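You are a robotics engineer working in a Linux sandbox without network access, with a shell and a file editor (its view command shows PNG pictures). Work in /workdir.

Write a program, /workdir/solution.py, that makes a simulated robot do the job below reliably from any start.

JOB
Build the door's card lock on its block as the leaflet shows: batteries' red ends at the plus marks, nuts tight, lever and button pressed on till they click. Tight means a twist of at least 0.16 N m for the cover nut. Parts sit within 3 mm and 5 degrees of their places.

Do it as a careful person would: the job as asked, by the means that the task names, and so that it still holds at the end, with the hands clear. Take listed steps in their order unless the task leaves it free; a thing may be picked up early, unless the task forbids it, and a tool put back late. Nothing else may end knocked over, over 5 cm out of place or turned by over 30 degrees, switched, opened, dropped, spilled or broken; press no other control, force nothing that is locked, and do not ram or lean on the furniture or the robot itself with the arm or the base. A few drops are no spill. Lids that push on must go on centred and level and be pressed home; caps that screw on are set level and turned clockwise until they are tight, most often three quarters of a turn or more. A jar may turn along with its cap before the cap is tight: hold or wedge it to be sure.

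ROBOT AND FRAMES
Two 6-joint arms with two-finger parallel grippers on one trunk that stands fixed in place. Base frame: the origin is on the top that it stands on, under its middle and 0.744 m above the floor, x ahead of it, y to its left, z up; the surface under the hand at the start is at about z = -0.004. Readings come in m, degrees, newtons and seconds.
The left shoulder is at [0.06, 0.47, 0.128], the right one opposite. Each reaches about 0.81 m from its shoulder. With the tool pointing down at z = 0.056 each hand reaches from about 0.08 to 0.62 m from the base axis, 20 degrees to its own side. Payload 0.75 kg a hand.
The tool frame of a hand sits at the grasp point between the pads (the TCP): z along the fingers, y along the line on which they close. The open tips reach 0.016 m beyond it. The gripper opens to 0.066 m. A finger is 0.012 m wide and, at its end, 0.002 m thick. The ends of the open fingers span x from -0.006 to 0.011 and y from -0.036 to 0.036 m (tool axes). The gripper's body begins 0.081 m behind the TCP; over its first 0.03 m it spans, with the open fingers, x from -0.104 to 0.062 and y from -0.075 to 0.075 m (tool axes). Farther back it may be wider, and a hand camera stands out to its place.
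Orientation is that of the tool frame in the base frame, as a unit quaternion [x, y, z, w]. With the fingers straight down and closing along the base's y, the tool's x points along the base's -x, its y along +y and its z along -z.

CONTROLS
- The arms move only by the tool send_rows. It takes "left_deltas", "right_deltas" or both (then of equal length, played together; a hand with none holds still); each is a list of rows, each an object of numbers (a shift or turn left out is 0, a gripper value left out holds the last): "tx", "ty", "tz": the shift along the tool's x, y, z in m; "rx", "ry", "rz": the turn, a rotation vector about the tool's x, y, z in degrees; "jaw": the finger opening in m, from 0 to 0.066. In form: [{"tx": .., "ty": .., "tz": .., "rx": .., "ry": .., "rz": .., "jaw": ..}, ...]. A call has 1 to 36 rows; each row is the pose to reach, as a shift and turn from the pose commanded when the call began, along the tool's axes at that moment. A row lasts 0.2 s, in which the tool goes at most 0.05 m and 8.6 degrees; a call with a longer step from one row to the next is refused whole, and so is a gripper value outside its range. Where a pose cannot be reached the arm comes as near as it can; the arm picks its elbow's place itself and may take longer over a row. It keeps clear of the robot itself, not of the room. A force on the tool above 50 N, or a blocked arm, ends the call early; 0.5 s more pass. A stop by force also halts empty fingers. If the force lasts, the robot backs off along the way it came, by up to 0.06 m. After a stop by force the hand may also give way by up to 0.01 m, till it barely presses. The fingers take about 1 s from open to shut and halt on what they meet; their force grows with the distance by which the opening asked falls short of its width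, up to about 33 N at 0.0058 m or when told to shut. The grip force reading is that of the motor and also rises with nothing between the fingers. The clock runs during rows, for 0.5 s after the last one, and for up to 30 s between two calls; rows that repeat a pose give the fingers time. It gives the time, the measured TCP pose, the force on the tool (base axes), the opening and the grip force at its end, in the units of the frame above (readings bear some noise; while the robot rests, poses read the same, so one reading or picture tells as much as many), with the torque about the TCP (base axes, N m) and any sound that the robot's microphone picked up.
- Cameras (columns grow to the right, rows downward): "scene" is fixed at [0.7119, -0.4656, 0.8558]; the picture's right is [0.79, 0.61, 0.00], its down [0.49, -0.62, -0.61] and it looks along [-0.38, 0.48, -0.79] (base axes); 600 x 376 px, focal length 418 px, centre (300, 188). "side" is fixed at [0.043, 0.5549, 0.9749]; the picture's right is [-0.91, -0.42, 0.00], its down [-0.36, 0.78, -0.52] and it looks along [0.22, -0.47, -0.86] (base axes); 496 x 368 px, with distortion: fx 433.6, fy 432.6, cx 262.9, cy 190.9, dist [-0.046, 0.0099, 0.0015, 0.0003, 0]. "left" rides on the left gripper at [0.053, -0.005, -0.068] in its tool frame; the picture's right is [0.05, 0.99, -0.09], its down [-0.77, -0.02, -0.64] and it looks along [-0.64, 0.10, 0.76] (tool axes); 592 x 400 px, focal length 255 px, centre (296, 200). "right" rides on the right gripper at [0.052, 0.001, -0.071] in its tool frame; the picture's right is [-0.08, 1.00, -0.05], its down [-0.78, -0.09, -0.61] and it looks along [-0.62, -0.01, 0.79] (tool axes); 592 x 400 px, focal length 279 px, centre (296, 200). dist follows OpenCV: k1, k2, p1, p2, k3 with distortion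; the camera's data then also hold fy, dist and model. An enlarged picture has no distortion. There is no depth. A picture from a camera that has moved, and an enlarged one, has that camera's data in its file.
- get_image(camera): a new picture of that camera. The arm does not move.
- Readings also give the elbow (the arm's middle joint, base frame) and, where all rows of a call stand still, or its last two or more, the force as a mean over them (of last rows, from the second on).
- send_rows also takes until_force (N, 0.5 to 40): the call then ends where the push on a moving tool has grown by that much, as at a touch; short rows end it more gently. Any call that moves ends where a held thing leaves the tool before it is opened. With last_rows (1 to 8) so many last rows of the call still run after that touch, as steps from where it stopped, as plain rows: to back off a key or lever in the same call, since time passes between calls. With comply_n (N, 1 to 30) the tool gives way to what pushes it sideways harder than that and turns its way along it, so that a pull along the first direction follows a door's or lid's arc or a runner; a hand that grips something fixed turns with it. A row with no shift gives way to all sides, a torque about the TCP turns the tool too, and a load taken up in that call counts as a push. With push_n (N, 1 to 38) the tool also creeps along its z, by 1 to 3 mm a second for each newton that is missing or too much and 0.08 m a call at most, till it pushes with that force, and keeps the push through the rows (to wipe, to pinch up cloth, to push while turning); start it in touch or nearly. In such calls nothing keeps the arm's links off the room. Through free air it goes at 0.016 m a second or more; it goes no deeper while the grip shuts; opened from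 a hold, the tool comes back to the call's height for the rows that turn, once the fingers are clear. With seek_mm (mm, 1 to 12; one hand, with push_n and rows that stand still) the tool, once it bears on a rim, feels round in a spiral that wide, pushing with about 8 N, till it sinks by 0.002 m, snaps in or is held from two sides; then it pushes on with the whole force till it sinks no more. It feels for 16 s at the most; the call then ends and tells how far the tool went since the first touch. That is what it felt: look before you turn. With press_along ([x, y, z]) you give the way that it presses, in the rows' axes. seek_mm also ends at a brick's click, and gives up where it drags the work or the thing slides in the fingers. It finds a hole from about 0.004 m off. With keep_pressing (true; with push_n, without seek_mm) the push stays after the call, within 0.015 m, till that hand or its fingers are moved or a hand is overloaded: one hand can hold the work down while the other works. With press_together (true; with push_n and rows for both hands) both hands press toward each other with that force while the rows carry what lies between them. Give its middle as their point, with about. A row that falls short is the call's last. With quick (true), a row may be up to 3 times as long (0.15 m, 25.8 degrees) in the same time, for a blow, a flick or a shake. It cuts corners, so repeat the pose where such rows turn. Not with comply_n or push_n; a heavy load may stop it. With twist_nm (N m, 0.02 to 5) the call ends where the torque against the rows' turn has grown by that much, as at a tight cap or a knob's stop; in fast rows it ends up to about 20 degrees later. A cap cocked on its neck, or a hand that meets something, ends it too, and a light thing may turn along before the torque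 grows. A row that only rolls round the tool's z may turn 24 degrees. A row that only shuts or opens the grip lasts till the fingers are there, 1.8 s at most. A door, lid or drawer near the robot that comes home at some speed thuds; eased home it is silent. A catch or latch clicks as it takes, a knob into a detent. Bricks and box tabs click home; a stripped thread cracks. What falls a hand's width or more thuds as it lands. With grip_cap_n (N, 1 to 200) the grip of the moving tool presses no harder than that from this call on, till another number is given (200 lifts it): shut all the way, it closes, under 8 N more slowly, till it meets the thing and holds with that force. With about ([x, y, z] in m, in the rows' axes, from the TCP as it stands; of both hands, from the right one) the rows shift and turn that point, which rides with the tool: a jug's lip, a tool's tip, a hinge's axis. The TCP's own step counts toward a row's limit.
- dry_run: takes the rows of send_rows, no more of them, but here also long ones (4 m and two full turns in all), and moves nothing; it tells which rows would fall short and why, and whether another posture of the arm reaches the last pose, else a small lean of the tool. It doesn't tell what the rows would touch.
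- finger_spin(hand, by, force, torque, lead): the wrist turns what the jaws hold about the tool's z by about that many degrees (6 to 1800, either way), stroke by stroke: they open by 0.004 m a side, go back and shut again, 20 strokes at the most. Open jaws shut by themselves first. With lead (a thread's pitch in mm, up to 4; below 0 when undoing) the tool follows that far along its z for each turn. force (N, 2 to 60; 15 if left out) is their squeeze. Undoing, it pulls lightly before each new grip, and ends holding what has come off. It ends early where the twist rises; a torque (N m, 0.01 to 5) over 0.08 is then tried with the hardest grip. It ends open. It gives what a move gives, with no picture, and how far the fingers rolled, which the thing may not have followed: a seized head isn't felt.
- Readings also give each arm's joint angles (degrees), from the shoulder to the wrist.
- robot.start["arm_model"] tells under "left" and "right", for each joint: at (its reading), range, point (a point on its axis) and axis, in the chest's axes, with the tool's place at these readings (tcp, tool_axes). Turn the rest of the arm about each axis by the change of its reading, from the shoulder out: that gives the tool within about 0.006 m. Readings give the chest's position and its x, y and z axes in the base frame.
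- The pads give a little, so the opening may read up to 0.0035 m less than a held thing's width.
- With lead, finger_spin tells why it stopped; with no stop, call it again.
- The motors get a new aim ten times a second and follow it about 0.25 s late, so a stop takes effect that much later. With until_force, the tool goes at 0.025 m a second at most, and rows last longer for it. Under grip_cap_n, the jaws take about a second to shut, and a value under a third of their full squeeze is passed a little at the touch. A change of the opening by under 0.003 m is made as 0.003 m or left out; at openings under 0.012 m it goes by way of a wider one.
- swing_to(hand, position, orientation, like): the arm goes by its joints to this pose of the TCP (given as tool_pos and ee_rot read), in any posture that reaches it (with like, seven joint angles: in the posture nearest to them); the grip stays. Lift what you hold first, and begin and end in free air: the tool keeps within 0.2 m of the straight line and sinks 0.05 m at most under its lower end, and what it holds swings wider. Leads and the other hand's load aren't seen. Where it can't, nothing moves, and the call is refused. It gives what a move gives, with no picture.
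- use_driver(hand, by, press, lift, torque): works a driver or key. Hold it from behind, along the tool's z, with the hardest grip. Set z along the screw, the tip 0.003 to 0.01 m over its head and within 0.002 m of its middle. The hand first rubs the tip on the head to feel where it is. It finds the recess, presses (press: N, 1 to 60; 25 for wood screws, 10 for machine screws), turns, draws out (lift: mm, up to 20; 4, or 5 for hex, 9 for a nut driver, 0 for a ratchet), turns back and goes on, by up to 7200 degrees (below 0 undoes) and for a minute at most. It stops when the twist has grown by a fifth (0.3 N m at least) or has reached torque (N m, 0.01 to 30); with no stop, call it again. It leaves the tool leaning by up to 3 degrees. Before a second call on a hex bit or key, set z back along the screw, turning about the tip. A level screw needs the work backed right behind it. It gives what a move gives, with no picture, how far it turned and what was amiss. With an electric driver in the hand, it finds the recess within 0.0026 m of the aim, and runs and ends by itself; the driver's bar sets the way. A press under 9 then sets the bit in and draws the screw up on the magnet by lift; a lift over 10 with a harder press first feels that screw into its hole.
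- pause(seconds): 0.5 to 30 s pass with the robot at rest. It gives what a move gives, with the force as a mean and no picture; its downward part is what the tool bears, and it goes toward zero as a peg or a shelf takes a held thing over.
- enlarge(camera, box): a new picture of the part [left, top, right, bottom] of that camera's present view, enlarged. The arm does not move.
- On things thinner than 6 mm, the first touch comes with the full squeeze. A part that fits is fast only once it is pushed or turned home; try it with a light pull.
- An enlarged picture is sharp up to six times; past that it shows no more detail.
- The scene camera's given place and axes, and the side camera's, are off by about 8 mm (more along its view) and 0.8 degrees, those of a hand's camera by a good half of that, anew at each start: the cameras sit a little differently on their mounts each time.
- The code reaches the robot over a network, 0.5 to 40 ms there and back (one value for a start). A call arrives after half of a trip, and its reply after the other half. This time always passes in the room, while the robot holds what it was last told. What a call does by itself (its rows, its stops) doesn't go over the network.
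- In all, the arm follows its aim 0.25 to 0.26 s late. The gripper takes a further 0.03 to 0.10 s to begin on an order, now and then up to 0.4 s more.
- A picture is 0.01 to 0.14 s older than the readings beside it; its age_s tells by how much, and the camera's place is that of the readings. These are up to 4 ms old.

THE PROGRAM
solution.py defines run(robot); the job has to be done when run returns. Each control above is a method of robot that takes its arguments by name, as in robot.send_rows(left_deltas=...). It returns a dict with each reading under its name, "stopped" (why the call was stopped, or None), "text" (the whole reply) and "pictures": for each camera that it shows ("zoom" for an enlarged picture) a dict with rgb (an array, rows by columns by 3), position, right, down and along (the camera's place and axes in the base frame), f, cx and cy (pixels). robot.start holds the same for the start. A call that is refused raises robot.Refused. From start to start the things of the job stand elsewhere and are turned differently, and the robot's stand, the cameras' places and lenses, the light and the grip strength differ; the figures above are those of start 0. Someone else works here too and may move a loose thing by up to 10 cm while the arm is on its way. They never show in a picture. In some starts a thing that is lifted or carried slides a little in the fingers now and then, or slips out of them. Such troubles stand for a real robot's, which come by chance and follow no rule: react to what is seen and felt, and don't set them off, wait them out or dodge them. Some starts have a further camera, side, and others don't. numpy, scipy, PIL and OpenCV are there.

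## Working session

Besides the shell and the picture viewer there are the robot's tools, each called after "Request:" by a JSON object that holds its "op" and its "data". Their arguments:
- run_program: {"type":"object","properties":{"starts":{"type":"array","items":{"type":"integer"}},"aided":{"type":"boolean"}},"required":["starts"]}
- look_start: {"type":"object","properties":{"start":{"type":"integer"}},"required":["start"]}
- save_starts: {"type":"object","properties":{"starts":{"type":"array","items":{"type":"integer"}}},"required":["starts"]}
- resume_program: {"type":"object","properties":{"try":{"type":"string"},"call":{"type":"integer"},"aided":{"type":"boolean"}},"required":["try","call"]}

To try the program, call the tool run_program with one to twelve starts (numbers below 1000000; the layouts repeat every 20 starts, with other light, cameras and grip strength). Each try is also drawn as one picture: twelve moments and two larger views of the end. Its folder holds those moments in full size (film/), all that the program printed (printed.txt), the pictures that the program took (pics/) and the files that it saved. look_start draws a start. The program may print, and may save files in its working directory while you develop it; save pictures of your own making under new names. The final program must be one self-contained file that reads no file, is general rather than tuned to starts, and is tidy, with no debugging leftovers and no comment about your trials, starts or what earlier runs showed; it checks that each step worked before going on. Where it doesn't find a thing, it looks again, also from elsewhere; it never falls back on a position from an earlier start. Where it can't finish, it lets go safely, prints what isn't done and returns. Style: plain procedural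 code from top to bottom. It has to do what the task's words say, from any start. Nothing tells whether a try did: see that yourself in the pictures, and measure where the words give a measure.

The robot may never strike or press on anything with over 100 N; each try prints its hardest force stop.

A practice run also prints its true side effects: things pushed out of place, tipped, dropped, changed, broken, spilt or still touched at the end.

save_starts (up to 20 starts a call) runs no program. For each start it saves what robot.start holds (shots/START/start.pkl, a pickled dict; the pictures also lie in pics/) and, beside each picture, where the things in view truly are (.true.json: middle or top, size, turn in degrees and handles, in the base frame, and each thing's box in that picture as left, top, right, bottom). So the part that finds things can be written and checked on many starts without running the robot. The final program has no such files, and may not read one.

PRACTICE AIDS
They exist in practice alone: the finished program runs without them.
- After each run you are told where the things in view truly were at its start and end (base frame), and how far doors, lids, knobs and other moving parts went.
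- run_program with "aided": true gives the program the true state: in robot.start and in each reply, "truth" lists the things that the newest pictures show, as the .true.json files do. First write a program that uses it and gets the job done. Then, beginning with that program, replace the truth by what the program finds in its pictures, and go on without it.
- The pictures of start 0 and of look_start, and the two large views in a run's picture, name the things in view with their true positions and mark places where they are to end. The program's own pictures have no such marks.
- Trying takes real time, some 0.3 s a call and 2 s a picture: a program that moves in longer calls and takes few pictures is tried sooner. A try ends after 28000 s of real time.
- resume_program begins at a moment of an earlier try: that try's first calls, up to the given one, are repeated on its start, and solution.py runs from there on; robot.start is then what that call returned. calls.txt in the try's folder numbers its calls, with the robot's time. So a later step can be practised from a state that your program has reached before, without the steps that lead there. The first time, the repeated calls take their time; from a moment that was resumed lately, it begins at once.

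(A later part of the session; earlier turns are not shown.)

Request:
{"op": "run_program", "data": {"starts": [167,168,170,171,172,173,174,175,176,177,178,179]}}

```text
start 167: the program ran to its end; ended at 1041 s after 584 calls; force stops 0; side effects: none; picture: runs/055_start167/film.png
truly, at the start (base frame, m): square spindle middle [0.408, 0.261, 0.041], turned -76.0 degrees; spring cassette middle [0.396, 0.409, 0.013], turned -23.0 degrees; clutch wheel middle [0.348, 0.243, 0.013], turned 64.0 degrees; bolt bush middle [0.475, 0.368, 0.013], turned 82.0 degrees; lock motor middle [0.291, 0.207, 0.017], turned 172.0 degrees; reader circuit middle [0.237, 0.415, 0.014], turned 10.0 degrees; battery holder middle [0.333, -0.389, 0.011], turned 66.0 degrees; lock battery middle [0.166, -0.17, 0.014], turned -45.0 degrees; lock battery middle [0.22, -0.177, 0.014], turned -65.0 degrees; lock battery middle [0.098, -0.055, 0.003], turned -93.0 degrees; lock cover middle [0.25, 0.02, 0.028], turned 93.0 degrees; cover nut middle [0.291, -0.155, 0.015], turned -120.0 degrees; cover nut middle [0.187, -0.339, 0.015], turned 10.0 degrees; bolt button middle [0.359, -0.31, 0.018], turned -30.0 degrees; lock lever middle [0.17, 0.271, 0.023], turned 169.0 degrees; lock block middle [0.382, 0.02, 0.049], turned -90.0 degrees
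truly, at the end (base frame, m): square spindle middle [0.382, 0.075, 0.067], turned -180.0 degrees; spring cassette middle [0.382, 0.075, 0.059], turned 1.0 degrees; clutch wheel middle [0.382, 0.075, 0.071], turned 3.0 degrees; bolt bush middle [0.382, 0.122, 0.059], turned 37.0 degrees; lock motor middle [0.381, 0.032, 0.063], turned -90.0 degrees; reader circuit middle [0.381, -0.004, 0.061], turned -89.0 degrees; battery holder middle [0.383, -0.067, 0.06], turned -90.0 degrees; lock battery middle [0.383, -0.068, 0.063], turned 90.0 degrees; lock battery middle [0.401, -0.067, 0.063], turned -90.0 degrees; lock battery middle [0.365, -0.068, 0.063], turned -90.0 degrees; lock cover middle [0.241, 0.02, 0.028], turned -88.0 degrees; cover nut middle [0.291, -0.155, 0.015], turned -120.0 degrees; cover nut middle [0.187, -0.339, 0.015], turned 10.0 degrees; bolt button middle [0.359, -0.31, 0.018], turned -30.0 degrees; lock lever middle [0.17, 0.271, 0.023], turned 169.0 degrees; lock block middle [0.382, 0.02, 0.049], turned -90.0 degrees
Once more: the wheel has moved.
Once more: the wheel is not where it was.
Once more: the cover slipped out of the fingers.
Once more: the cover is not where it was.
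Once more: the cover is not where it was.
Once more: the cover is not where it was.
Once more: the cover is not where it was.
Stopped because the cover is not where it was.  Not fitted: cover, nut, nut, lever, button.

start 168: the program ran to its end; ended at 1390 s after 783 calls; force stops 0; side effects: none; picture: runs/055_start168/film.png
truly, at the start (base frame, m): square spindle middle [0.452, 0.278, 0.038], turned -93.0 degrees; spring cassette middle [0.496, 0.417, 0.01], turned -135.0 degrees; clutch wheel middle [0.276, 0.306, 0.01], turned 127.0 degrees; bolt bush middle [0.182, 0.243, 0.01], turned -139.0 degrees; lock motor middle [0.177, 0.183, 0.014], turned -111.0 degrees; reader circuit middle [0.408, 0.379, 0.012], turned -123.0 degrees; battery holder middle [0.393, -0.294, 0.011], turned -117.0 degrees; lock battery middle [0.474, -0.269, 0.011], turned -104.0 degrees; lock battery middle [0.206, -0.153, 0.011], turned 49.0 degrees; lock battery middle [0.403, -0.2, 0.011], turned -69.0 degrees; lock cover middle [0.26, 0.036, 0.025], turned 86.0 degrees; cover nut middle [0.296, -0.219, 0.012], turned -41.0 degrees; cover nut middle [0.299, -0.279, 0.012], turned 153.0 degrees; bolt button middle [0.309, -0.371, 0.004], turned 34.0 degrees; lock lever middle [0.229, 0.313, 0.022], turned 177.0 degrees; lock block middle [0.391, 0.041, 0.046], turned -93.0 degrees
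truly, at the end (base frame, m): square spindle middle [0.393, 0.096, 0.064], turned 177.0 degrees; spring cassette middle [0.393, 0.096, 0.056], turned -93.0 degrees; clutch wheel middle [0.393, 0.096, 0.068], turned -5.0 degrees; bolt bush middle [0.395, 0.143, 0.056], turned 128.0 degrees; lock motor middle [0.391, 0.052, 0.06], turned -93.0 degrees; reader circuit middle [0.389, 0.016, 0.058], turned -93.0 degrees; battery holder middle [0.385, -0.046, 0.057], turned -93.0 degrees; lock battery middle [0.403, -0.046, 0.06], turned -93.0 degrees; lock battery middle [0.368, -0.044, 0.06], turned -94.0 degrees; lock battery middle [0.385, -0.046, 0.06], turned 87.0 degrees; lock cover middle [0.389, 0.042, 0.069], turned -93.0 degrees; cover nut middle [0.397, 0.177, 0.087], turned -134.0 degrees; cover nut middle [0.383, -0.095, 0.087], turned 166.0 degrees; bolt button middle [0.395, 0.143, 0.091], turned -57.0 degrees; lock lever middle [0.353, 0.098, 0.097], turned -93.0 degrees; door lock work board middle [0.331, 0.044, 0.009], turned -93.0 degrees
The lock is built.

start 170: the program ran to its end; ended at 1523 s after 908 calls; force stops 0; side effects: none; picture: runs/055_start170/film.png
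truly, at the start (base frame, m): square spindle middle [0.473, 0.269, 0.044], turned 165.0 degrees; spring cassette middle [0.485, 0.414, 0.016], turned -139.0 degrees; clutch wheel middle [0.369, 0.249, 0.016], turned -95.0 degrees; bolt bush middle [0.184, 0.269, 0.005], turned -51.0 degrees; lock motor middle [0.297, 0.278, 0.02], turned -139.0 degrees; reader circuit middle [0.383, 0.426, 0.015], turned -147.0 degrees; battery holder middle [0.48, -0.377, 0.014], turned 57.0 degrees; lock battery middle [0.288, -0.271, 0.017], turned -128.0 degrees; lock battery middle [0.506, -0.218, 0.017], turned 22.0 degrees; lock battery middle [0.419, -0.24, 0.017], turned -39.0 degrees; lock cover middle [0.304, 0.045, 0.031], turned -77.0 degrees; cover nut middle [0.355, -0.176, 0.018], turned -74.0 degrees; cover nut middle [0.31, -0.328, 0.018], turned -51.0 degrees; bolt button middle [0.36, -0.312, 0.021], turned -105.0 degrees; lock lever middle [0.243, 0.301, 0.028], turned -178.0 degrees; lock block middle [0.433, 0.027, 0.052], turned -88.0 degrees
truly, at the end (base frame, m): square spindle middle [0.431, 0.082, 0.07], turned -179.0 degrees; spring cassette middle [0.431, 0.082, 0.062], turned -88.0 degrees; clutch wheel middle [0.431, 0.082, 0.074], turned 90.0 degrees; bolt bush middle [0.429, 0.129, 0.062], turned -138.0 degrees; lock motor middle [0.433, 0.038, 0.066], turned -88.0 degrees; reader circuit middle [0.434, 0.003, 0.064], turned -87.0 degrees; battery holder middle [0.436, -0.06, 0.063], turned -88.0 degrees; lock battery middle [0.454, -0.059, 0.066], turned -87.0 degrees; lock battery middle [0.419, -0.06, 0.066], turned -87.0 degrees; lock battery middle [0.436, -0.059, 0.066], turned 92.0 degrees; lock cover middle [0.434, 0.026, 0.075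], turned -88.0 degrees; cover nut middle [0.428, 0.163, 0.093], turned 120.0 degrees; cover nut middle [0.438, -0.109, 0.093], turned -164.0 degrees; bolt button middle [0.429, 0.129, 0.097], turned 169.0 degrees; lock lever middle [0.391, 0.08, 0.103], turned -87.0 degrees
Once more: the wheel is not where it was.
The lock is built.

start 171: the program ran to its end; ended at 1446 s after 801 calls; force stops 0; side effects: none; picture: runs/055_start171/film.png
truly, at the start (base frame, m): square spindle middle [0.488, 0.298, 0.039], turned 14.0 degrees; spring cassette middle [0.539, 0.332, 0.011], turned 100.0 degrees; clutch wheel middle [0.421, 0.44, 0.011], turned 124.0 degrees; bolt bush middle [0.541, 0.406, 0.012], turned 62.0 degrees; lock motor middle [0.301, 0.315, 0.016], turned 85.0 degrees; reader circuit middle [0.48, 0.431, 0.014], turned -128.0 degrees; battery holder middle [0.401, -0.358, 0.007], turned 15.0 degrees; lock battery middle [0.504, -0.225, 0.012], turned 55.0 degrees; lock battery middle [0.403, -0.182, 0.012], turned -94.0 degrees; lock battery middle [0.34, -0.139, 0.012], turned 13.0 degrees; lock cover middle [0.261, 0.106, 0.026], turned -96.0 degrees; cover nut middle [0.256, -0.143, 0.014], turned 22.0 degrees; cover nut middle [0.314, -0.294, 0.014], turned -2.0 degrees; bolt button middle [0.36, -0.235, 0.017], turned -46.0 degrees; lock lever middle [0.224, 0.312, 0.009], turned 126.0 degrees; lock block middle [0.421, 0.063, 0.048], turned -94.0 degrees
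truly, at the end (base frame, m): square spindle middle [0.425, 0.117, 0.065], turned 85.0 degrees; spring cassette middle [0.425, 0.117, 0.057], turned 176.0 degrees; clutch wheel middle [0.425, 0.117, 0.069], turned 84.0 degrees; bolt bush middle [0.428, 0.165, 0.058], turned -33.0 degrees; lock motor middle [0.422, 0.075, 0.062], turned -94.0 degrees; reader circuit middle [0.42, 0.039, 0.06], turned -94.0 degrees; battery holder middle [0.414, -0.025, 0.059], turned -94.0 degrees; lock battery middle [0.415, -0.024, 0.061], turned 86.0 degrees; lock battery middle [0.397, -0.023, 0.061], turned -94.0 degrees; lock cover middle [0.42, 0.062, 0.07], turned -94.0 degrees; cover nut middle [0.431, 0.198, 0.089], turned 34.0 degrees; cover nut middle [0.411, -0.073, 0.089], turned 146.0 degrees; bolt button middle [0.428, 0.164, 0.092], turned -141.0 degrees; lock lever middle [0.386, 0.121, 0.098], turned -95.0 degrees; door lock work board middle [0.361, 0.067, 0.011], turned -94.0 degrees; lock block middle [0.421, 0.063, 0.048], turned -94.0 degrees
The lock is built.

start 172: the program ran to its end; ended at 1378 s after 950 calls; force stops 0; side effects: none; picture: runs/055_start172/film.png
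truly, at the start (base frame, m): square spindle middle [0.374, 0.203, 0.039], turned -44.0 degrees; spring cassette middle [0.405, 0.326, 0.011], turned -124.0 degrees; clutch wheel middle [0.334, 0.25, 0.011], turned -116.0 degrees; bolt bush middle [0.221, -0.388, 0.011], turned -90.0 degrees; lock motor middle [0.286, 0.219, 0.015], turned -114.0 degrees; reader circuit middle [0.251, 0.346, 0.009], turned 118.0 degrees; battery holder middle [0.47, -0.353, 0.012], turned -50.0 degrees; lock battery middle [0.473, -0.244, 0.012], turned 98.0 degrees; lock battery middle [0.161, -0.211, 0.012], turned -59.0 degrees; lock battery middle [0.148, -0.093, 0.012], turned -51.0 degrees; lock cover middle [0.228, -0.067, 0.026], turned 87.0 degrees; cover nut middle [0.251, -0.28, 0.013], turned 85.0 degrees; cover nut middle [0.189, 0.308, 0.013], turned -93.0 degrees; bolt button middle [0.33, -0.472, 0.005], turned -120.0 degrees; lock lever middle [0.161, 0.175, 0.017], turned -156.0 degrees; lock block middle [0.363, -0.053, 0.047], turned -86.0 degrees
truly, at the end (base frame, m): square spindle middle [0.362, 0.0, 0.065], turned -175.0 degrees; spring cassette middle [0.361, 0.0, 0.057], turned 93.0 degrees; clutch wheel middle [0.361, 0.0, 0.069], turned -176.0 degrees; bolt bush middle [0.358, 0.047, 0.057], turned -140.0 degrees; lock motor middle [0.364, -0.042, 0.061], turned -86.0 degrees; reader circuit middle [0.367, -0.079, 0.059], turned -86.0 degrees; battery holder middle [0.371, -0.142, 0.058], turned -86.0 degrees; lock battery middle [0.39, -0.14, 0.061], turned -86.0 degrees; lock battery middle [0.372, -0.141, 0.061], turned 94.0 degrees; lock battery middle [0.354, -0.143, 0.061], turned -86.0 degrees; lock cover middle [0.366, -0.055, 0.07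], turned -86.0 degrees; cover nut middle [0.375, -0.191, 0.088], turned -144.0 degrees; cover nut middle [0.355, 0.081, 0.088], turned -111.0 degrees; bolt button middle [0.358, 0.047, 0.092], turned -101.0 degrees; lock lever middle [0.322, -0.004, 0.098], turned -85.0 degrees; lock block middle [0.365, -0.055, 0.047], turned -86.0 degrees
The lock is built.

start 173: the program ran to its end; ended at 1494 s after 914 calls; force stops 0; side effects: none; picture: runs/055_start173/film.png
truly, at the start (base frame, m): square spindle middle [0.501, 0.265, 0.043], turned -169.0 degrees; spring cassette middle [0.273, 0.42, 0.015], turned 1.0 degrees; clutch wheel middle [0.453, 0.289, 0.015], turned 86.0 degrees; bolt bush middle [0.483, 0.404, 0.016], turned -114.0 degrees; lock motor middle [0.547, 0.274, 0.02], turned 100.0 degrees; reader circuit middle [0.348, 0.428, 0.018], turned 21.0 degrees; battery holder middle [0.432, -0.335, 0.017], turned -163.0 degrees; lock battery middle [0.334, -0.215, 0.016], turned -173.0 degrees; lock battery middle [0.193, -0.134, 0.016], turned 170.0 degrees; lock battery middle [0.241, -0.183, 0.016], turned 85.0 degrees; lock cover middle [0.23, 0.044, 0.03], turned -100.0 degrees; cover nut middle [0.254, -0.241, 0.018], turned -90.0 degrees; cover nut middle [0.285, -0.275, 0.018], turned -106.0 degrees; bolt button middle [0.337, -0.32, 0.021], turned 169.0 degrees; lock lever middle [0.262, 0.331, 0.022], turned 96.0 degrees; lock block middle [0.424, 0.032, 0.052], turned -97.0 degrees
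truly, at the end (base frame, m): square spindle middle [0.429, 0.087, 0.069], turned -96.0 degrees; spring cassette middle [0.429, 0.087, 0.061], turned 174.0 degrees; clutch wheel middle [0.43, 0.087, 0.073], turned -9.0 degrees; bolt bush middle [0.435, 0.133, 0.062], turned -168.0 degrees; lock motor middle [0.425, 0.044, 0.066], turned 84.0 degrees; reader circuit middle [0.421, 0.009, 0.064], turned -96.0 degrees; battery holder middle [0.415, -0.055, 0.063], turned -96.0 degrees; lock battery middle [0.432, -0.057, 0.065], turned -95.0 degrees; lock battery middle [0.397, -0.053, 0.065], turned -96.0 degrees; lock battery middle [0.415, -0.054, 0.065], turned 83.0 degrees; lock cover middle [0.424, 0.031, 0.074], turned -96.0 degrees; cover nut middle [0.438, 0.167, 0.093], turned -94.0 degrees; cover nut middle [0.409, -0.103, 0.093], turned 11.0 degrees; bolt button middle [0.435, 0.133, 0.096], turned 72.0 degrees; lock lever middle [0.39, 0.091, 0.103], turned -96.0 degrees; door lock work board middle [0.365, 0.039, 0.015], turned -97.0 degrees
The lock is built.

start 174: the program ran to its end; ended at 1437 s after 1028 calls; force stops 0; side effects: none; picture: runs/055_start174/film.png
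truly, at the start (base frame, m): square spindle middle [0.425, 0.211, 0.043], turned 152.0 degrees; spring cassette middle [0.23, 0.324, 0.015], turned 159.0 degrees; clutch wheel middle [0.426, 0.275, 0.015], turned 61.0 degrees; bolt bush middle [0.468, 0.299, 0.016], turned -50.0 degrees; lock motor middle [0.328, 0.148, 0.02], turned 110.0 degrees; reader circuit middle [0.398, 0.325, 0.018], turned -97.0 degrees; battery holder middle [0.454, -0.479, 0.006], turned -13.0 degrees; lock battery middle [0.524, -0.315, 0.015], turned 174.0 degrees; lock battery middle [0.222, -0.305, 0.016], turned 92.0 degrees; lock battery middle [0.183, -0.166, 0.016], turned -66.0 degrees; lock cover middle [0.245, -0.045, 0.03], turned -89.0 degrees; cover nut middle [0.271, -0.342, 0.018], turned 93.0 degrees; cover nut middle [0.354, -0.423, 0.018], turned -81.0 degrees; bolt button middle [0.378, -0.469, 0.01], turned -155.0 degrees; lock lever middle [0.187, 0.156, 0.019], turned -75.0 degrees; lock block middle [0.397, -0.053, 0.052], turned -86.0 degrees
truly, at the end (base frame, m): square spindle middle [0.394, 0.001, 0.069], turned -175.0 degrees; spring cassette middle [0.394, 0.001, 0.061], turned 3.0 degrees; clutch wheel middle [0.394, 0.001, 0.073], turned -175.0 degrees; lock motor middle [0.397, -0.042, 0.066], turned 93.0 degrees; reader circuit middle [0.399, -0.078, 0.064], turned -87.0 degrees; battery holder middle [0.403, -0.141, 0.063], turned -86.0 degrees; lock battery middle [0.421, -0.14, 0.065], turned -86.0 degrees; lock battery middle [0.403, -0.141, 0.065], turned 93.0 degrees; lock battery middle [0.385, -0.142, 0.065], turned -87.0 degrees; lock cover middle [0.398, -0.052, 0.074], turned -87.0 degrees; cover nut middle [0.389, 0.082, 0.093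], turned 131.0 degrees; cover nut middle [0.406, -0.189, 0.093], turned -55.0 degrees; bolt button middle [0.391, 0.048, 0.096], turned -149.0 degrees; lock lever middle [0.355, -0.002, 0.103], turned -85.0 degrees; lock block middle [0.397, -0.053, 0.052], turned -86.0 degrees; door lock work board middle [0.338, -0.057, 0.015], turned -86.0 degrees
The lock is built.

start 175: the program ran to its end; ended at 1599 s after 962 calls; force stops 0; side effects: none; picture: runs/055_start175/film.png
truly, at the start (base frame, m): square spindle middle [0.425, 0.21, 0.038], turned -91.0 degrees; spring cassette middle [0.396, 0.268, 0.01], turned 136.0 degrees; clutch wheel middle [0.3, 0.091, 0.01], turned 67.0 degrees; bolt bush middle [0.292, 0.322, 0.01], turned -175.0 degrees; lock motor middle [0.221, 0.138, 0.014], turned 175.0 degrees; reader circuit middle [0.416, 0.345, 0.012], turned 177.0 degrees; battery holder middle [0.335, -0.453, 0.007], turned -41.0 degrees; lock battery middle [0.47, -0.273, 0.011], turned -85.0 degrees; lock battery middle [0.42, -0.278, 0.011], turned -85.0 degrees; lock battery middle [0.508, -0.223, 0.011], turned 86.0 degrees; lock cover middle [0.239, -0.079, 0.025], turned 85.0 degrees; cover nut middle [0.29, -0.282, 0.012], turned 130.0 degrees; cover nut middle [0.253, -0.415, 0.012], turned 67.0 degrees; bolt button middle [0.324, -0.339, 0.015], turned 28.0 degrees; lock lever middle [0.168, 0.24, 0.022], turned 164.0 degrees; lock block middle [0.398, -0.034, 0.046], turned -85.0 degrees
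truly, at the end (base frame, m): square spindle middle [0.393, 0.021, 0.064], turned 4.0 degrees; spring cassette middle [0.393, 0.021, 0.056], turned -175.0 degrees; clutch wheel middle [0.392, 0.021, 0.068], turned 3.0 degrees; bolt bush middle [0.389, 0.068, 0.056], turned 144.0 degrees; lock motor middle [0.397, -0.022, 0.06], turned -85.0 degrees; reader circuit middle [0.4, -0.057, 0.058], turned -84.0 degrees; battery holder middle [0.406, -0.12, 0.057], turned -84.0 degrees; lock battery middle [0.406, -0.119, 0.06], turned 96.0 degrees; lock battery middle [0.424, -0.118, 0.06], turned -84.0 degrees; lock battery middle [0.388, -0.122, 0.06], turned -84.0 degrees; lock cover middle [0.398, -0.033, 0.069], turned -85.0 degrees; cover nut middle [0.385, 0.102, 0.087], turned 51.0 degrees; cover nut middle [0.41, -0.169, 0.087], turned 84.0 degrees; bolt button middle [0.389, 0.068, 0.091], turned 109.0 degrees; lock lever middle [0.353, 0.018, 0.097], turned -86.0 degrees; door lock work board middle [0.338, -0.039, 0.009], turned -85.0 degrees
Once more: the lever slipped out of the fingers.
Once more: the button won't go into its place.
The lock is built.

start 176: the program ran to its end; ended at 1538 s after 1092 calls; force stops 0; side effects: none; picture: runs/055_start176/film.png
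truly, at the start (base frame, m): square spindle middle [0.449, 0.232, 0.042], turned 71.0 degrees; spring cassette middle [0.504, 0.346, 0.014], turned 79.0 degrees; clutch wheel middle [0.364, 0.203, 0.014], turned -143.0 degrees; bolt bush middle [0.23, -0.354, 0.015], turned 113.0 degrees; lock motor middle [0.321, 0.267, 0.019], turned 152.0 degrees; reader circuit middle [0.167, 0.094, 0.015], turned 17.0 degrees; battery holder middle [0.37, -0.424, 0.011], turned -160.0 degrees; lock battery middle [0.537, -0.263, 0.004], turned -36.0 degrees; lock battery middle [0.48, -0.237, 0.015], turned -97.0 degrees; lock battery middle [0.233, -0.27, 0.015], turned -159.0 degrees; lock cover middle [0.251, 0.014, 0.029], turned 90.0 degrees; cover nut middle [0.287, -0.17, 0.017], turned -44.0 degrees; cover nut middle [0.295, 0.341, 0.017], turned -87.0 degrees; bolt button middle [0.324, -0.355, 0.02], turned -178.0 degrees; lock lever middle [0.246, 0.296, 0.026], turned -172.0 degrees; lock block middle [0.396, -0.007, 0.05], turned -91.0 degrees
truly, at the end (base frame, m): square spindle middle [0.397, 0.048, 0.068], turned 89.0 degrees; spring cassette middle [0.397, 0.048, 0.06], turned 180.0 degrees; clutch wheel middle [0.397, 0.048, 0.072], turned -90.0 degrees; bolt bush middle [0.397, 0.095, 0.061], turned -114.0 degrees; lock motor middle [0.395, 0.006, 0.065], turned 89.0 degrees; reader circuit middle [0.396, -0.03, 0.063], turned -91.0 degrees; battery holder middle [0.394, -0.095, 0.062], turned -91.0 degrees; lock battery middle [0.377, -0.094, 0.064], turned -91.0 degrees; lock battery middle [0.395, -0.095, 0.064], turned 89.0 degrees; lock battery middle [0.412, -0.096, 0.064], turned -91.0 degrees; lock cover middle [0.397, -0.006, 0.073],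 turned -91.0 degrees; cover nut middle [0.394, -0.143, 0.091], turned 131.0 degrees; cover nut middle [0.398, 0.129, 0.091], turned 133.0 degrees; bolt button middle [0.397, 0.095, 0.095], turned -46.0 degrees; lock lever middle [0.357, 0.048, 0.101], turned -91.0 degrees
The lock is built.

start 177: the program ran to its end; ended at 1430 s after 902 calls; force stops 0; side effects: none; picture: runs/055_start177/film.png
truly, at the start (base frame, m): square spindle middle [0.465, 0.216, 0.039], turned 158.0 degrees; spring cassette middle [0.352, 0.344, 0.011], turned -9.0 degrees; clutch wheel middle [0.407, 0.249, 0.011], turned 113.0 degrees; bolt bush middle [0.543, 0.342, 0.001], turned -105.0 degrees; lock motor middle [0.186, -0.06, 0.016], turned -177.0 degrees; reader circuit middle [0.444, 0.344, 0.014], turned 80.0 degrees; battery holder middle [0.419, -0.373, 0.013], turned 24.0 degrees; lock battery middle [0.465, -0.135, 0.012], turned 81.0 degrees; lock battery middle [0.507, -0.294, 0.001], turned -91.0 degrees; lock battery middle [0.396, -0.277, 0.012], turned 88.0 degrees; lock cover middle [0.256, -0.02, 0.026], turned 94.0 degrees; cover nut middle [0.216, -0.232, 0.014], turned -108.0 degrees; cover nut middle [0.223, -0.386, 0.014], turned 4.0 degrees; bolt button middle [0.336, -0.384, 0.017], turned -131.0 degrees; lock lever middle [0.207, 0.235, 0.015], turned -70.0 degrees; lock block middle [0.396, -0.019, 0.048], turned -94.0 degrees
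truly, at the end (base frame, m): square spindle middle [0.401, 0.035, 0.065], turned 176.0 degrees; spring cassette middle [0.401, 0.035, 0.057], turned -4.0 degrees; clutch wheel middle [0.401, 0.035, 0.069], turned 174.0 degrees; bolt bush middle [0.404, 0.082, 0.058], turned -9.0 degrees; lock motor middle [0.397, -0.008, 0.062], turned -94.0 degrees; reader circuit middle [0.395, -0.043, 0.06], turned -94.0 degrees; battery holder middle [0.39, -0.107, 0.059], turned -94.0 degrees; lock battery middle [0.372, -0.106, 0.061], turned -94.0 degrees; lock battery middle [0.408, -0.108, 0.061], turned -94.0 degrees; lock battery middle [0.39, -0.106, 0.061], turned 85.0 degrees; lock cover middle [0.398, -0.019, 0.07], turned -94.0 degrees; cover nut middle [0.407, 0.116, 0.089], turned -7.0 degrees; cover nut middle [0.386, -0.155, 0.089], turned 14.0 degrees; bolt button middle [0.405, 0.082, 0.092], turned 18.0 degrees; lock lever middle [0.362, 0.038, 0.099], turned -94.0 degrees
The lock is built.

start 178: the program ran to its end; ended at 780 s after 573 calls; force stops 0; side effects: none; picture: runs/055_start178/film.png
truly, at the start (base frame, m): square spindle middle [0.433, 0.197, 0.039], turned 78.0 degrees; spring cassette middle [0.358, 0.326, 0.011], turned 27.0 degrees; clutch wheel middle [0.315, 0.178, 0.011], turned -52.0 degrees; bolt bush middle [0.35, -0.311, 0.011], turned -110.0 degrees; lock motor middle [0.288, 0.215, 0.015], turned -65.0 degrees; reader circuit middle [0.453, 0.34, 0.013], turned -154.0 degrees; battery holder middle [0.385, -0.395, 0.012], turned 3.0 degrees; lock battery middle [0.546, -0.3, 0.009], turned 12.0 degrees; lock battery middle [0.24, -0.355, 0.011], turned 176.0 degrees; lock battery middle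 [0.505, -0.168, 0.011], turned 77.0 degrees; lock cover middle [0.3, -0.074, 0.026], turned -85.0 degrees; cover nut middle [0.258, 0.329, 0.013], turned -20.0 degrees; cover nut middle [0.289, -0.39, 0.013], turned 162.0 degrees; bolt button middle [0.417, -0.459, 0.005], turned 127.0 degrees; lock lever middle [0.177, 0.145, 0.017], turned 174.0 degrees
truly, at the end (base frame, m): square spindle middle [0.402, 0.008, 0.065], turned 95.0 degrees; spring cassette middle [0.402, 0.008, 0.057], turned -85.0 degrees; clutch wheel middle [0.402, 0.008, 0.069], turned -176.0 degrees; bolt bush middle [0.397, 0.054, 0.057], turned -91.0 degrees; lock motor middle [0.406, -0.035, 0.061], turned -83.0 degrees; reader circuit middle [0.41, -0.071, 0.059], turned -84.0 degrees; battery holder middle [0.456, -0.167, 0.057], turned -58.0 degrees; lock battery middle [0.547, -0.301, 0.009], turned 12.0 degrees; lock battery middle [0.24, -0.355, 0.011], turned 176.0 degrees; lock battery middle [0.505, -0.168, 0.011], turned 77.0 degrees; lock cover middle [0.3, -0.075, 0.026], turned -85.0 degrees; cover nut middle [0.258, 0.329, 0.013], turned -20.0 degrees; cover nut middle [0.289, -0.39, 0.013], turned 162.0 degrees; bolt button middle [0.417, -0.459, 0.005], turned 127.0 degrees; lock lever middle [0.177, 0.145, 0.017], turned 174.0 degrees; door lock work board middle [0.348, -0.053, 0.01], turned -84.0 degrees
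Once more: the holder slipped out of the fingers.
Once more: no holder was found.
Once more: no holder was found.
Once more: no holder was found.
Once more: no holder was found.
Stopped because no holder was found.  Not fitted: holder, battery, battery, battery, cover, nut, nut, lever, button.

start 179: the program ran to its end; ended at 1424 s after 834 calls; force stops 0; side effects: none; picture: runs/055_start179/film.png
truly, at the start (base frame, m): square spindle middle [0.464, 0.285, 0.043], turned 102.0 degrees; spring cassette middle [0.524, 0.409, 0.015], turned 73.0 degrees; clutch wheel middle [0.381, 0.313, 0.015], turned -52.0 degrees; bolt bush middle [0.332, 0.46, 0.01], turned 124.0 degrees; lock motor middle [0.415, 0.353, 0.02], turned -48.0 degrees; reader circuit middle [0.394, 0.466, 0.012], turned 165.0 degrees; battery holder middle [0.334, -0.358, 0.012], turned 75.0 degrees; lock battery middle [0.172, -0.19, 0.016], turned 98.0 degrees; lock battery middle [0.332, -0.23, 0.016], turned 160.0 degrees; lock battery middle [0.212, -0.119, 0.016], turned 71.0 degrees; lock cover middle [0.212, 0.089, 0.03], turned 69.0 degrees; cover nut middle [0.25, -0.196, 0.018], turned -48.0 degrees; cover nut middle [0.248, -0.249, 0.018], turned 46.0 degrees; bolt button middle [0.294, -0.297, 0.021], turned -61.0 degrees; lock lever middle [0.296, 0.293, 0.021], turned 59.0 degrees; lock block middle [0.39, 0.052, 0.051], turned -96.0 degrees
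truly, at the end (base frame, m): square spindle middle [0.395, 0.106, 0.069], turned -6.0 degrees; spring cassette middle [0.396, 0.107, 0.061], turned -96.0 degrees; clutch wheel middle [0.396, 0.106, 0.073], turned -8.0 degrees; bolt bush middle [0.401, 0.153, 0.062], turned -62.0 degrees; lock motor middle [0.391, 0.063, 0.066], turned 84.0 degrees; reader circuit middle [0.388, 0.028, 0.064], turned -95.0 degrees; battery holder middle [0.381, -0.036, 0.063], turned -96.0 degrees; lock battery middle [0.381, -0.035, 0.065], turned 84.0 degrees; lock battery middle [0.399, -0.037, 0.065], turned -96.0 degrees; lock battery middle [0.363, -0.033, 0.065], turned -96.0 degrees; lock cover middle [0.39, 0.052, 0.074], turned -96.0 degrees; cover nut middle [0.404, 0.187, 0.092], turned -122.0 degrees; cover nut middle [0.376, -0.084, 0.092], turned 147.0 degrees; bolt button middle [0.4, 0.153, 0.096], turned -158.0 degrees; lock lever middle [0.356, 0.11, 0.102], turned -96.0 degrees; door lock work board middle [0.331, 0.058, 0.015], turned -96.0 degrees
The lock is built.
```

```bash
cd /workdir; awk '/STEP 10/{p=1} p' runs/055_start167/log.txt | grep -v -E "glide|feel" | cut -c1-220 | head -70; ls runs/055_start167 | tail -60 | tr '\n' ' '
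```

```text
[408 705s] STEP 10 cover cpu 75
[408 705s] plan cover left w 36.00000000000001 tilt -8 direct q [ 69.  37.  68.  -5.  83. -21.] cpu 0.2
[409 711s]   travel right err [-1.25  0.71  1.73  0.01  0.38  0.44] q [ 12. -24. 117.   2.  87.  -5.] took 6
[410 716s]   travel left err [ 0.15  1.48 -3.15  0.41  0.1  -0.18] q [ 69.  35.  63.  -5.  91. -22.] took 5
[411 716s]  measure cover True share 0.80 moved [ 0.79  0.91 -1.3  -0.07 -0.37  0.02] tilt 0.1 rest -0.4
[413 718s]  measure cover True share 0.76 moved [-0.04  0.01  0.15  0.03  0.   -0.04] tilt 0.1 rest -0.4
[417 725s]   jaw 0.0 -> 35.6 tips -12.9 F [ 1.4 -3.1  0.9]
[420 729s]  held share 0.74/0.74 open 35.6 moved [ 0.27 -0.05 -0.26  0.11  0.3  -0.  ]
[422 738s]   travel left err [ 0.27  0.27  2.95 -0.33 -0.25 -0.01] q [ 61.  26.  64.   1.  83. 147.] took 9
[423 738s]  held share 0.73/0.73 open 35.6 moved [-0.   -0.14  0.02  0.14  0.   -0.01]
[423 738s]  lock share 0.42/0.43 trim [-0.02  0.43 -0.93  0.2  -0.23 -0.31]
[424 741s]    reply send_rows {} stopped in row 9 (left hand): the held thing left the tool; the commanded pose is now the measured one stopped in row 9 (left hand): the held thing left the tool; the commanded pose is no
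[425 742s]   jaw 0.0 -> 0.0 tips 102.7 F [-5.3  8.7 -3.7]
[425 742s] STEP 10 cover cpu 77
[427 747s]   travel left err [-0.6  -0.91 -6.65  0.9   0.64 -0.34] q [ 70.  23.  58. -13.  95.  66.] took 5
[430 754s]   travel left err [ 0.35  0.42 -0.34  0.29 -0.03  0.3 ] q [45.  4. 85. -0. 78. -7.] took 7
[433 760s]   travel left err [ 1.45 -0.18  1.25 -0.23 -0.26 -0.17] q [ 66. -10.  97.  -1.  87. -12.] took 5
[436 767s]   travel left err [-0.01 -1.28 -1.56  0.01  0.02  0.13] q [36.  1. 84.  1. 98. 34.] took 8
[439 770s]   travel left err [-0.15 -0.36  0.18 -0.29  0.19 -0.13] q [ 40.  -7.  94.   7. 103.  39.] took 3
[442 778s]   travel left err [-1.33  1.41 -1.06  0.06  0.23  0.15] q [32.  6. 80. -6. 87. 30.] took 8
[445 781s]   travel left err [-0.31 -0.57 -0.74 -0.07 -0.15 -0.24] q [ 42.  -9. 100.  16. 108.  42.] took 3
[448 785s]   travel left err [0.25 0.56 0.58 0.31 0.27 0.22] q [  8. -17. 103.  -5.  99. -45.] took 4
[451 788s]   travel left err [-0.16  0.46  1.3  -0.18 -0.14  0.13] q [ 2.  1. 84. -2. 91. -1.] took 3
[454 792s]   travel left err [ 0.37 -0.07 -0.28 -0.1  -0.39 -0.36] q [ 13. -24. 117.  -3.  86. -11.] took 3
[455 795s]   travel right err [ 2.95  3.26 -0.65 -0.08 -0.14  0.26] q [47.  7. 83.  2. 80. -4.] took 4
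[458 799s]   travel right err [-1.53 -2.82 -0.05  0.07 -0.1   0.09] q [69. -9. 99.  2. 87. -7.] took 4
[461 805s]   travel right err [ 0.24  0.56 -0.16 -0.17  0.07  0.1 ] q [ 36.   4.  82.   6. 100.  35.] took 6
[464 808s]   travel right err [ 2.52  1.35 -1.03  0.01  0.13  0.17] q [ 41.  -3.  93.  13. 104.  41.] took 2
[467 813s]   travel right err [-0.6  -0.44  0.73  0.4  -0.05 -0.25] q [32. 11. 76. -1. 89. 32.] took 5
[470 817s]   travel right err [ 0.51 -0.88 -0.74 -0.16 -0.29  0.05] q [ 42.  -5. 100.  22. 107.  44.] took 4
[473 820s]   travel right err [ 0.93  1.97  1.28 -0.08 -0.16 -0.2 ] q [ 12. -19. 108.  -3.  97. -39.] took 4
[476 824s]   travel right err [ 0.35  1.19  0.47  0.32  0.2  -0.15] q [ 4.  4. 84.  2. 92.  3.] took 3
[478 824s] FOUND 17 views cpu 25 cover 0.31 [232  16  27] t2
[478 824s] plan cover left w 36.00000000000001 tilt -16 direct q [ 73.  42.  60.  -9.  93. -18.] cpu 0.1
[479 828s]   travel right err [-0.17  0.72 -1.26  0.19 -0.5   0.14] q [ 12. -24. 118.   2.  86.  -5.] took 4
[480 829s]   jaw 49.0 -> 49.0 tips 141.6 F [ 4.1 -0.3  1.9]
[481 835s]   travel left err [-2.68  1.97 -1.56  0.24  0.21  0.01] q [ 73.  40.  55.  -9. 101. -18.] took 7
[482 835s]  measure cover False share 0.00 moved [0. 0. 0. 0. 0. 0.] tilt 2.2 rest -3.0
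[482 835s] TROUBLE the cover is not where it was ['do_step', 'bring', 'take_hold']
[483 836s]   jaw 49.0 -> 49.0 tips 32.6 F [-3.  13.1 -2.1]
[484 839s] STEP 10 cover cpu 103
[485 844s]   travel left err [ 2.16  0.46  3.29 -0.23 -0.31 -0.25] q [ 65.  31.  39.   9. 114.  66.] took 5
[488 857s]   travel left err [-0.67 -0.28 -0.74 -0.01  0.03  0.22] q [ 66. -10.  98.  -1.  87. -11.] took 13
[491 863s]   travel left err [-0.94 -0.59 -2.4   0.21  0.33  0.3 ] q [45.  4. 85. -0. 78. -7.] took 7
[493 863s] FOUND 3 views cpu 15 cover 0.35 [245  16  27] t5
[493 863s] plan cover left w 36.00000000000001 tilt 8 direct q [ 70.  39.  65.  -6.  88. 159.] cpu 0.1
[494 868s]   jaw 49.0 -> 49.0 tips 162.7 F [-6.4  5.8 -4.6]
[495 874s]   travel left err [ 1.77 -0.5  -0.97 -0.07  0.1  -0.43] q [ 70.  37.  59.  -6.  96. 158.] took 10
[496 874s]  measure cover False share 0.00 moved [0. 0. 0. 0. 0. 0.] tilt 4.6 rest -12.4
[496 874s] TROUBLE the cover is not where it was ['do_step', 'bring', 'take_hold']
[497 875s]   jaw 49.0 -> 49.0 tips 33.1 F [-4.3 12.8 -2.8]
[498 878s] STEP 10 cover cpu 119
[499 882s]   travel left err [-0.91  0.42  0.05 -0.    0.09 -0.  ] q [ 72.  23.  54.  -1. 104.  70.] took 5
[502 895s]   travel left err [ 0.53  0.32 -0.06  0.22  0.01  0.31] q [ 66. -10.  97.  -1.  87. -11.] took 12
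[504 895s] FOUND 2 views cpu 11 cover 0.48 [245  16  26] t1
[504 895s] plan cover left w 36.00000000000001 tilt 16 direct q [ 71.  43.  59.  -7.  95. 159.] cpu 0.2
[505 899s]   jaw 49.0 -> 49.0 tips 178.7 F [ 2.1 -7.4  3.4]
[506 906s]   travel left err [-0.04  0.23  0.12 -0.13 -0.09  0.06] q [ 71.  41.  53.  -7. 102. 158.] took 10
[507 906s]  measure cover False share 0.00 moved [0. 0. 0. 0. 0. 0.] tilt 1.2 rest -3.0
[507 906s] TROUBLE the cover is not where it was ['do_step', 'bring', 'take_hold']
[508 907s]   jaw 49.0 -> 49.0 tips 33.7 F [-5.  13.2 -3.4]
[509 910s] STEP 10 cover cpu 130
[510 914s]   travel left err [ 0.17  0.59  0.26 -0.11  0.06 -0.3 ] q [ 72.  23.  54.  -1. 103.  70.] took 5
[513 926s]   travel left err [ 1.35 -0.18 -0.05  0.04 -0.09  0.22] q [ 66. -10.  97.  -1.  87. -11.] took 12
[515 926s] FOUND 2 views cpu 9 cover 0.48 [245  16  27] t1
[515 926s] plan cover left w 36.00000000000001 tilt -8 direct q [ 70.  37.  68.  -5.  84. -22.] cpu 0.3
[516 929s]   jaw 49.0 -> 49.0 tips 178.4 F [ 1.5 -3.8 -0.2]
[517 933s]   travel left err [ 0.54 -0.72  0.56  0.21 -0.02 -0.13] q [ 70.  36.  61.  -5.  92. -22.] took 7
[518 933s]  measure cover False share 0.00 moved [0. 0. 0. 0. 0. 0.] tilt 1.2 rest -2.9
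[518 933s] TROUBLE the cover is not where it was ['do_step', 'bring', 'take_hold']
state_520_10.pkl state_65_0.pkl state_90_1.pkl v0043_pan.jpg v0046_pan.jpg v0049_pan.jpg v0052_pan.jpg v0056_pan.jpg v0059_pan.jpg v0062_pan.jpg v0065_pan.jpg v0153_pan.jpg v0429_pan.jpg v0432_pan.jpg v0435_pan.jpg v0438_pan.jpg v0441_pan.jpg v0444_pan.jpg v0447_pan.jpg v0450_pan.jpg v0453_pan.jpg v0457_pan.jpg v0460_pan.jpg v0463_pan.jpg v0466_pan.jpg v0469_pan.jpg v0472_pan.jpg v0475_pan.jpg v0478_pan.jpg v0487_pan.jpg v0490_pan.jpg v0493_pan.jpg v0501_pan.jpg v0504_pan.jpg v0512_pan.jpg v0515_pan.jpg v0523_pan.jpg v0526_pan.jpg v0529_pan.jpg v0532_pan.jpg v0535_pan.jpg v0538_pan.jpg v0541_pan.jpg v0544_pan.jpg v0547_pan.jpg v0551_pan.jpg v0554_pan.jpg v0557_pan.jpg v0560_pan.jpg v0563_pan.jpg v0566_pan.jpg v0569_pan.jpg v0572_pan.jpg views_153.pkl views_478.pkl views_493.pkl views_504.pkl views_515.pkl views_572.pkl views_65.pkl 
```

```bash
cd /workdir && awk '/STEP 6/{p=1} p' runs/055_start178/log.txt | grep -v -E "glide|feel" | cut -c1-220 | head -40; ls runs/055_start178 | grep -E "^v" | head -30 | tr '\n' ' '; grep -H -B1 -A3 "left the tool" runs/0[45]*/log.txt | grep -E "reply|FOUND|TROUBLE" | cut -c1-260
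```

```text
[294 428s] STEP 6 holder cpu 51
[294 428s] plan holder right w 54.0 tilt 0 direct q [ 15.   9. 122.  -3.  48.  11.] cpu 0.0
[295 434s]   travel left err [ 1.68 -0.08  1.53 -0.07 -0.74 -0.06] q [ 12. -24. 116.  -0.  88. -12.] took 6
[296 437s]   travel right err [-5.51 -0.75 -2.32 -0.36  1.09  0.36] q [ 15.   3. 119.  -3.  58.  10.] took 3
[297 437s]  measure holder True share 0.72 moved [ 1.   -1.12  1.2   0.12 -0.25 -0.07] tilt 0.1 rest 1.2
[299 439s]  measure holder True share 0.70 moved [-0.18 -0.22  0.05 -0.01 -0.    0.1 ] tilt 0.1 rest 1.2
[302 444s]   jaw 0.0 -> 53.4 tips -42.9 F [-5.4 -1.8  0.4]
[305 448s]  held share 0.73/0.73 open 53.4 moved [-0.29 -0.1  -0.49  0.16  0.33 -0.16]
[306 453s]    reply send_rows {} stopped in row 17 (right hand): the held thing left the tool; the commanded pose is now the measured one stopped in row 17 (right hand): the held thing left the tool; the commanded pose i
[306 453s] TROUBLE the holder slipped out of the fingers ['do_step', 'bring', 'insert', 'come_over', 'travel', 'follow', 'drive']
[307 454s]   jaw 0.0 -> 0.0 tips 84.8 F [4.5 3.1 1.3]
[307 454s] STEP 6 holder cpu 52
[309 459s]   travel right err [ 0.42 -0.9   2.69  0.03 -0.24 -0.51] q [ 46.  22.  55.  -4. 102.  41.] took 5
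[312 462s]   travel right err [-1.17  0.64 -0.88 -0.27  0.26  0.24] q [49.  5. 84. -4. 74. -7.] took 4
[315 466s]   travel right err [-0.85  0.47  0.7   0.21  0.08  0.32] q [38.  4. 81. -2. 96. 33.] took 4
[318 469s]   travel right err [ 2.09 -1.23 -1.73 -0.23  0.11  0.37] q [ 35.  10.  76. -10.  85.  29.] took 3
[321 472s]   travel right err [ 0.86 -1.82 -0.11 -0.01 -0.16 -0.67] q [ 43.  -4.  91.   4. 100.  39.] took 3
[324 477s]   travel right err [-0.47 -0.48 -0.97 -0.01 -0.25  0.22] q [ 71.  -9.  98.  -4.  82. -10.] took 5
[327 481s]   travel right err [ 0.29  0.9   0.94  0.17 -0.11 -0.09] q [ 13. -20. 106.  -6.  94. -43.] took 4
[330 484s]   travel right err [ 0.97 -0.    1.08  0.08 -0.05  0.38] q [ 45.  -5.  98.  13. 105.  41.] took 3
[333 488s]   travel right err [-0.1  -0.86 -0.53 -0.03  0.15 -0.05] q [ 6.  2. 84. -5. 87. -0.] took 4
[336 492s]   travel right err [ 3.67 -1.43 -0.65 -0.05 -0.25 -0.23] q [ 14. -23. 117.  -3.  85.  -9.] took 3
[337 495s]   travel left err [ 2.79  1.93 -2.9   0.59  0.6   0.57] q [ 47.   5.  85.  -5.  79. -11.] took 4
[340 498s]   travel left err [ 0.16 -2.33  1.41 -0.18 -0.38 -0.5 ] q [ 69. -10.  98.  -5.  87. -16.] took 3
[343 502s]   travel left err [-0.74  1.25 -1.63  0.08 -0.06 -0.08] q [ 37.   3.  82.  -2. 103.  27.] took 4
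[346 505s]   travel left err [-0.31 -0.39  1.28  0.08  0.24  0.31] q [34. 10. 75. -9. 92. 25.] took 2
[349 508s]   travel left err [-0.47 -1.97 -0.09 -0.24  0.04  0.24] q [ 42.  -4.  91.   5. 107.  33.] took 3
[352 510s]   travel left err [-0.47  0.92 -0.41  0.31 -0.25  0.01] q [ 44.  -6.  98.  14. 112.  35.] took 2
[355 514s]   travel left err [ 2.15 -1.09 -2.08 -0.03 -0.37 -0.26] q [ 11. -20. 106.  -7.  94. -50.] took 4
[358 517s]   travel left err [-2.81 -1.81  0.02 -0.26  0.51 -0.37] q [ 4.  1. 85. -6. 92. -6.] took 3
[360 517s] FOUND 17 views cpu 6 holder NONE
[360 517s] TROUBLE no holder was found ['do_step', 'next_part']
[360 517s] STEP 6 holder cpu 58
[361 520s]   travel left err [ 2.99  1.54  1.01  0.07 -0.57  0.44] q [ 12. -23. 116.  -0.  88. -11.] took 3
[362 524s]   travel right err [-6.68  1.25  0.59 -0.11  0.32  0.15] q [ 47.  21.  56.  -4. 102.  41.] took 4
[365 528s]   travel right err [-0.28 -1.13  1.3   0.3   0.   -0.17] q [49.  5. 85. -4. 74. -7.] took 4
[368 532s]   travel right err [ 1.88  1.6   1.63  0.24 -0.28  0.4 ] q [38.  4. 81. -3. 96. 32.] took 4
[371 535s]   travel right err [-1.37 -1.76 -1.48 -0.38  0.59 -0.48] q [ 35.  10.  76. -10.  86.  30.] took 3
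[374 538s]   travel right err [ 0.2   1.2  -0.73  0.08 -0.3  -0.4 ] q [ 44.  -4.  91.   4. 100.  39.] took 3
[377 544s]   travel right err [ 1.46  1.14  1.16  0.13 -0.15  0.32] q [ 70.  -9.  97.  -4.  83. -10.] took 6
v0043_pan.jpg v0046_pan.jpg v0049_pan.jpg v0052_pan.jpg v0056_pan.jpg v0059_pan.jpg v0062_pan.jpg v0065_pan.jpg v0311_pan.jpg v0314_pan.jpg v0317_pan.jpg v0320_pan.jpg v0323_pan.jpg v0326_pan.jpg v0329_pan.jpg v0332_pan.jpg v0335_pan.jpg v0339_pan.jpg v0342_pan.jpg v0345_pan.jpg v0348_pan.jpg v0351_pan.jpg v0354_pan.jpg v0357_pan.jpg v0360_pan.jpg v0364_pan.jpg v0367_pan.jpg v0370_pan.jpg v0373_pan.jpg v0376_pan.jpg runs/041_start91/log.txt:[365 648s]    reply send_rows {} stopped in row 8 (left hand): the held thing left the tool; the commanded pose is now the measured one stopped in row 8 (left hand): the held thing left the tool; the commanded pose is now the measured 
runs/041_start91/log.txt-[365 648s] TROUBLE the cover slipped out of the fingers ['do_step', 'bring', 'insert', 'come_over', 'travel', 'follow', 'drive']
runs/042_start116/log.txt:[946 1333s]    reply send_rows {} stopped in row 7 (right hand): the held thing left the tool; the commanded pose is now the measured one stopped in row 7 (right hand): the held thing left the tool; the commanded pose is now the measu
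runs/042_start116/log.txt-[946 1333s] TROUBLE the button slipped out of the fingers ['do_step', 'bring', 'lift_off', 'glide', 'follow', 'drive']
runs/049_start126/log.txt:[820 1308s]    reply send_rows {} stopped in row 12 (right hand): the held thing left the tool; the commanded pose is now the measured one heard: thud | stopped in row 12 (right hand): the held thing left the tool; the commanded pose 
runs/049_start126/log.txt-[820 1308s] TROUBLE the button slipped out of the fingers ['do_step', 'bring', 'put_down', 'travel', 'follow', 'drive']
runs/054_start161/log.txt:[756 1296s]    reply send_rows {} stopped in row 8 (left hand): the held thing left the tool; the commanded pose is now the measured one stopped in row 8 (left hand): the held thing left the tool; the commanded pose is now the measure
runs/054_start161/log.txt-[756 1296s] TROUBLE the lever slipped out of the fingers ['do_step', 'bring', 'insert', 'come_over', 'travel', 'follow', 'drive']
runs/055_start167/log.txt:[424 741s]    reply send_rows {} stopped in row 9 (left hand): the held thing left the tool; the commanded pose is now the measured one stopped in row 9 (left hand): the held thing left the tool; the commanded pose is now the measured
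runs/055_start167/log.txt-[424 741s] TROUBLE the cover slipped out of the fingers ['do_step', 'bring', 'insert', 'come_over', 'glide', 'follow', 'drive']
runs/055_start175/log.txt:[770 1323s]    reply send_rows {} stopped in row 6 (left hand): the held thing left the tool; the commanded pose is now the measured one stopped in row 6 (left hand): the held thing left the tool; the commanded pose is now the measure
runs/055_start175/log.txt-[770 1323s] TROUBLE the lever slipped out of the fingers ['do_step', 'bring', 'lift_off', 'glide', 'follow', 'drive']
runs/055_start178/log.txt:[306 453s]    reply send_rows {} stopped in row 17 (right hand): the held thing left the tool; the commanded pose is now the measured one stopped in row 17 (right hand): the held thing left the tool; the commanded pose is now the meas
runs/055_start178/log.txt-[306 453s] TROUBLE the holder slipped out of the fingers ['do_step', 'bring', 'insert', 'come_over', 'travel', 'follow', 'drive']
```

```bash
cd /workdir && rm -f v/a.png; python3 - <<'EOF'
import cv2,numpy as np
a=[cv2.imread('runs/055_start167/'+f) for f in ('o0482_m_cover.jpg','o0496_m_cover.jpg')]
p=cv2.imread('runs/055_start167/v0504_pan.jpg')[::-1,::-1]; q=cv2.imread('runs/055_start178/v0311_pan.jpg')[::-1,::-1]
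cv2.imwrite('v/a.png',np.vstack([np.hstack(a),p,q]))
EOF
```

```text
(no output)
```

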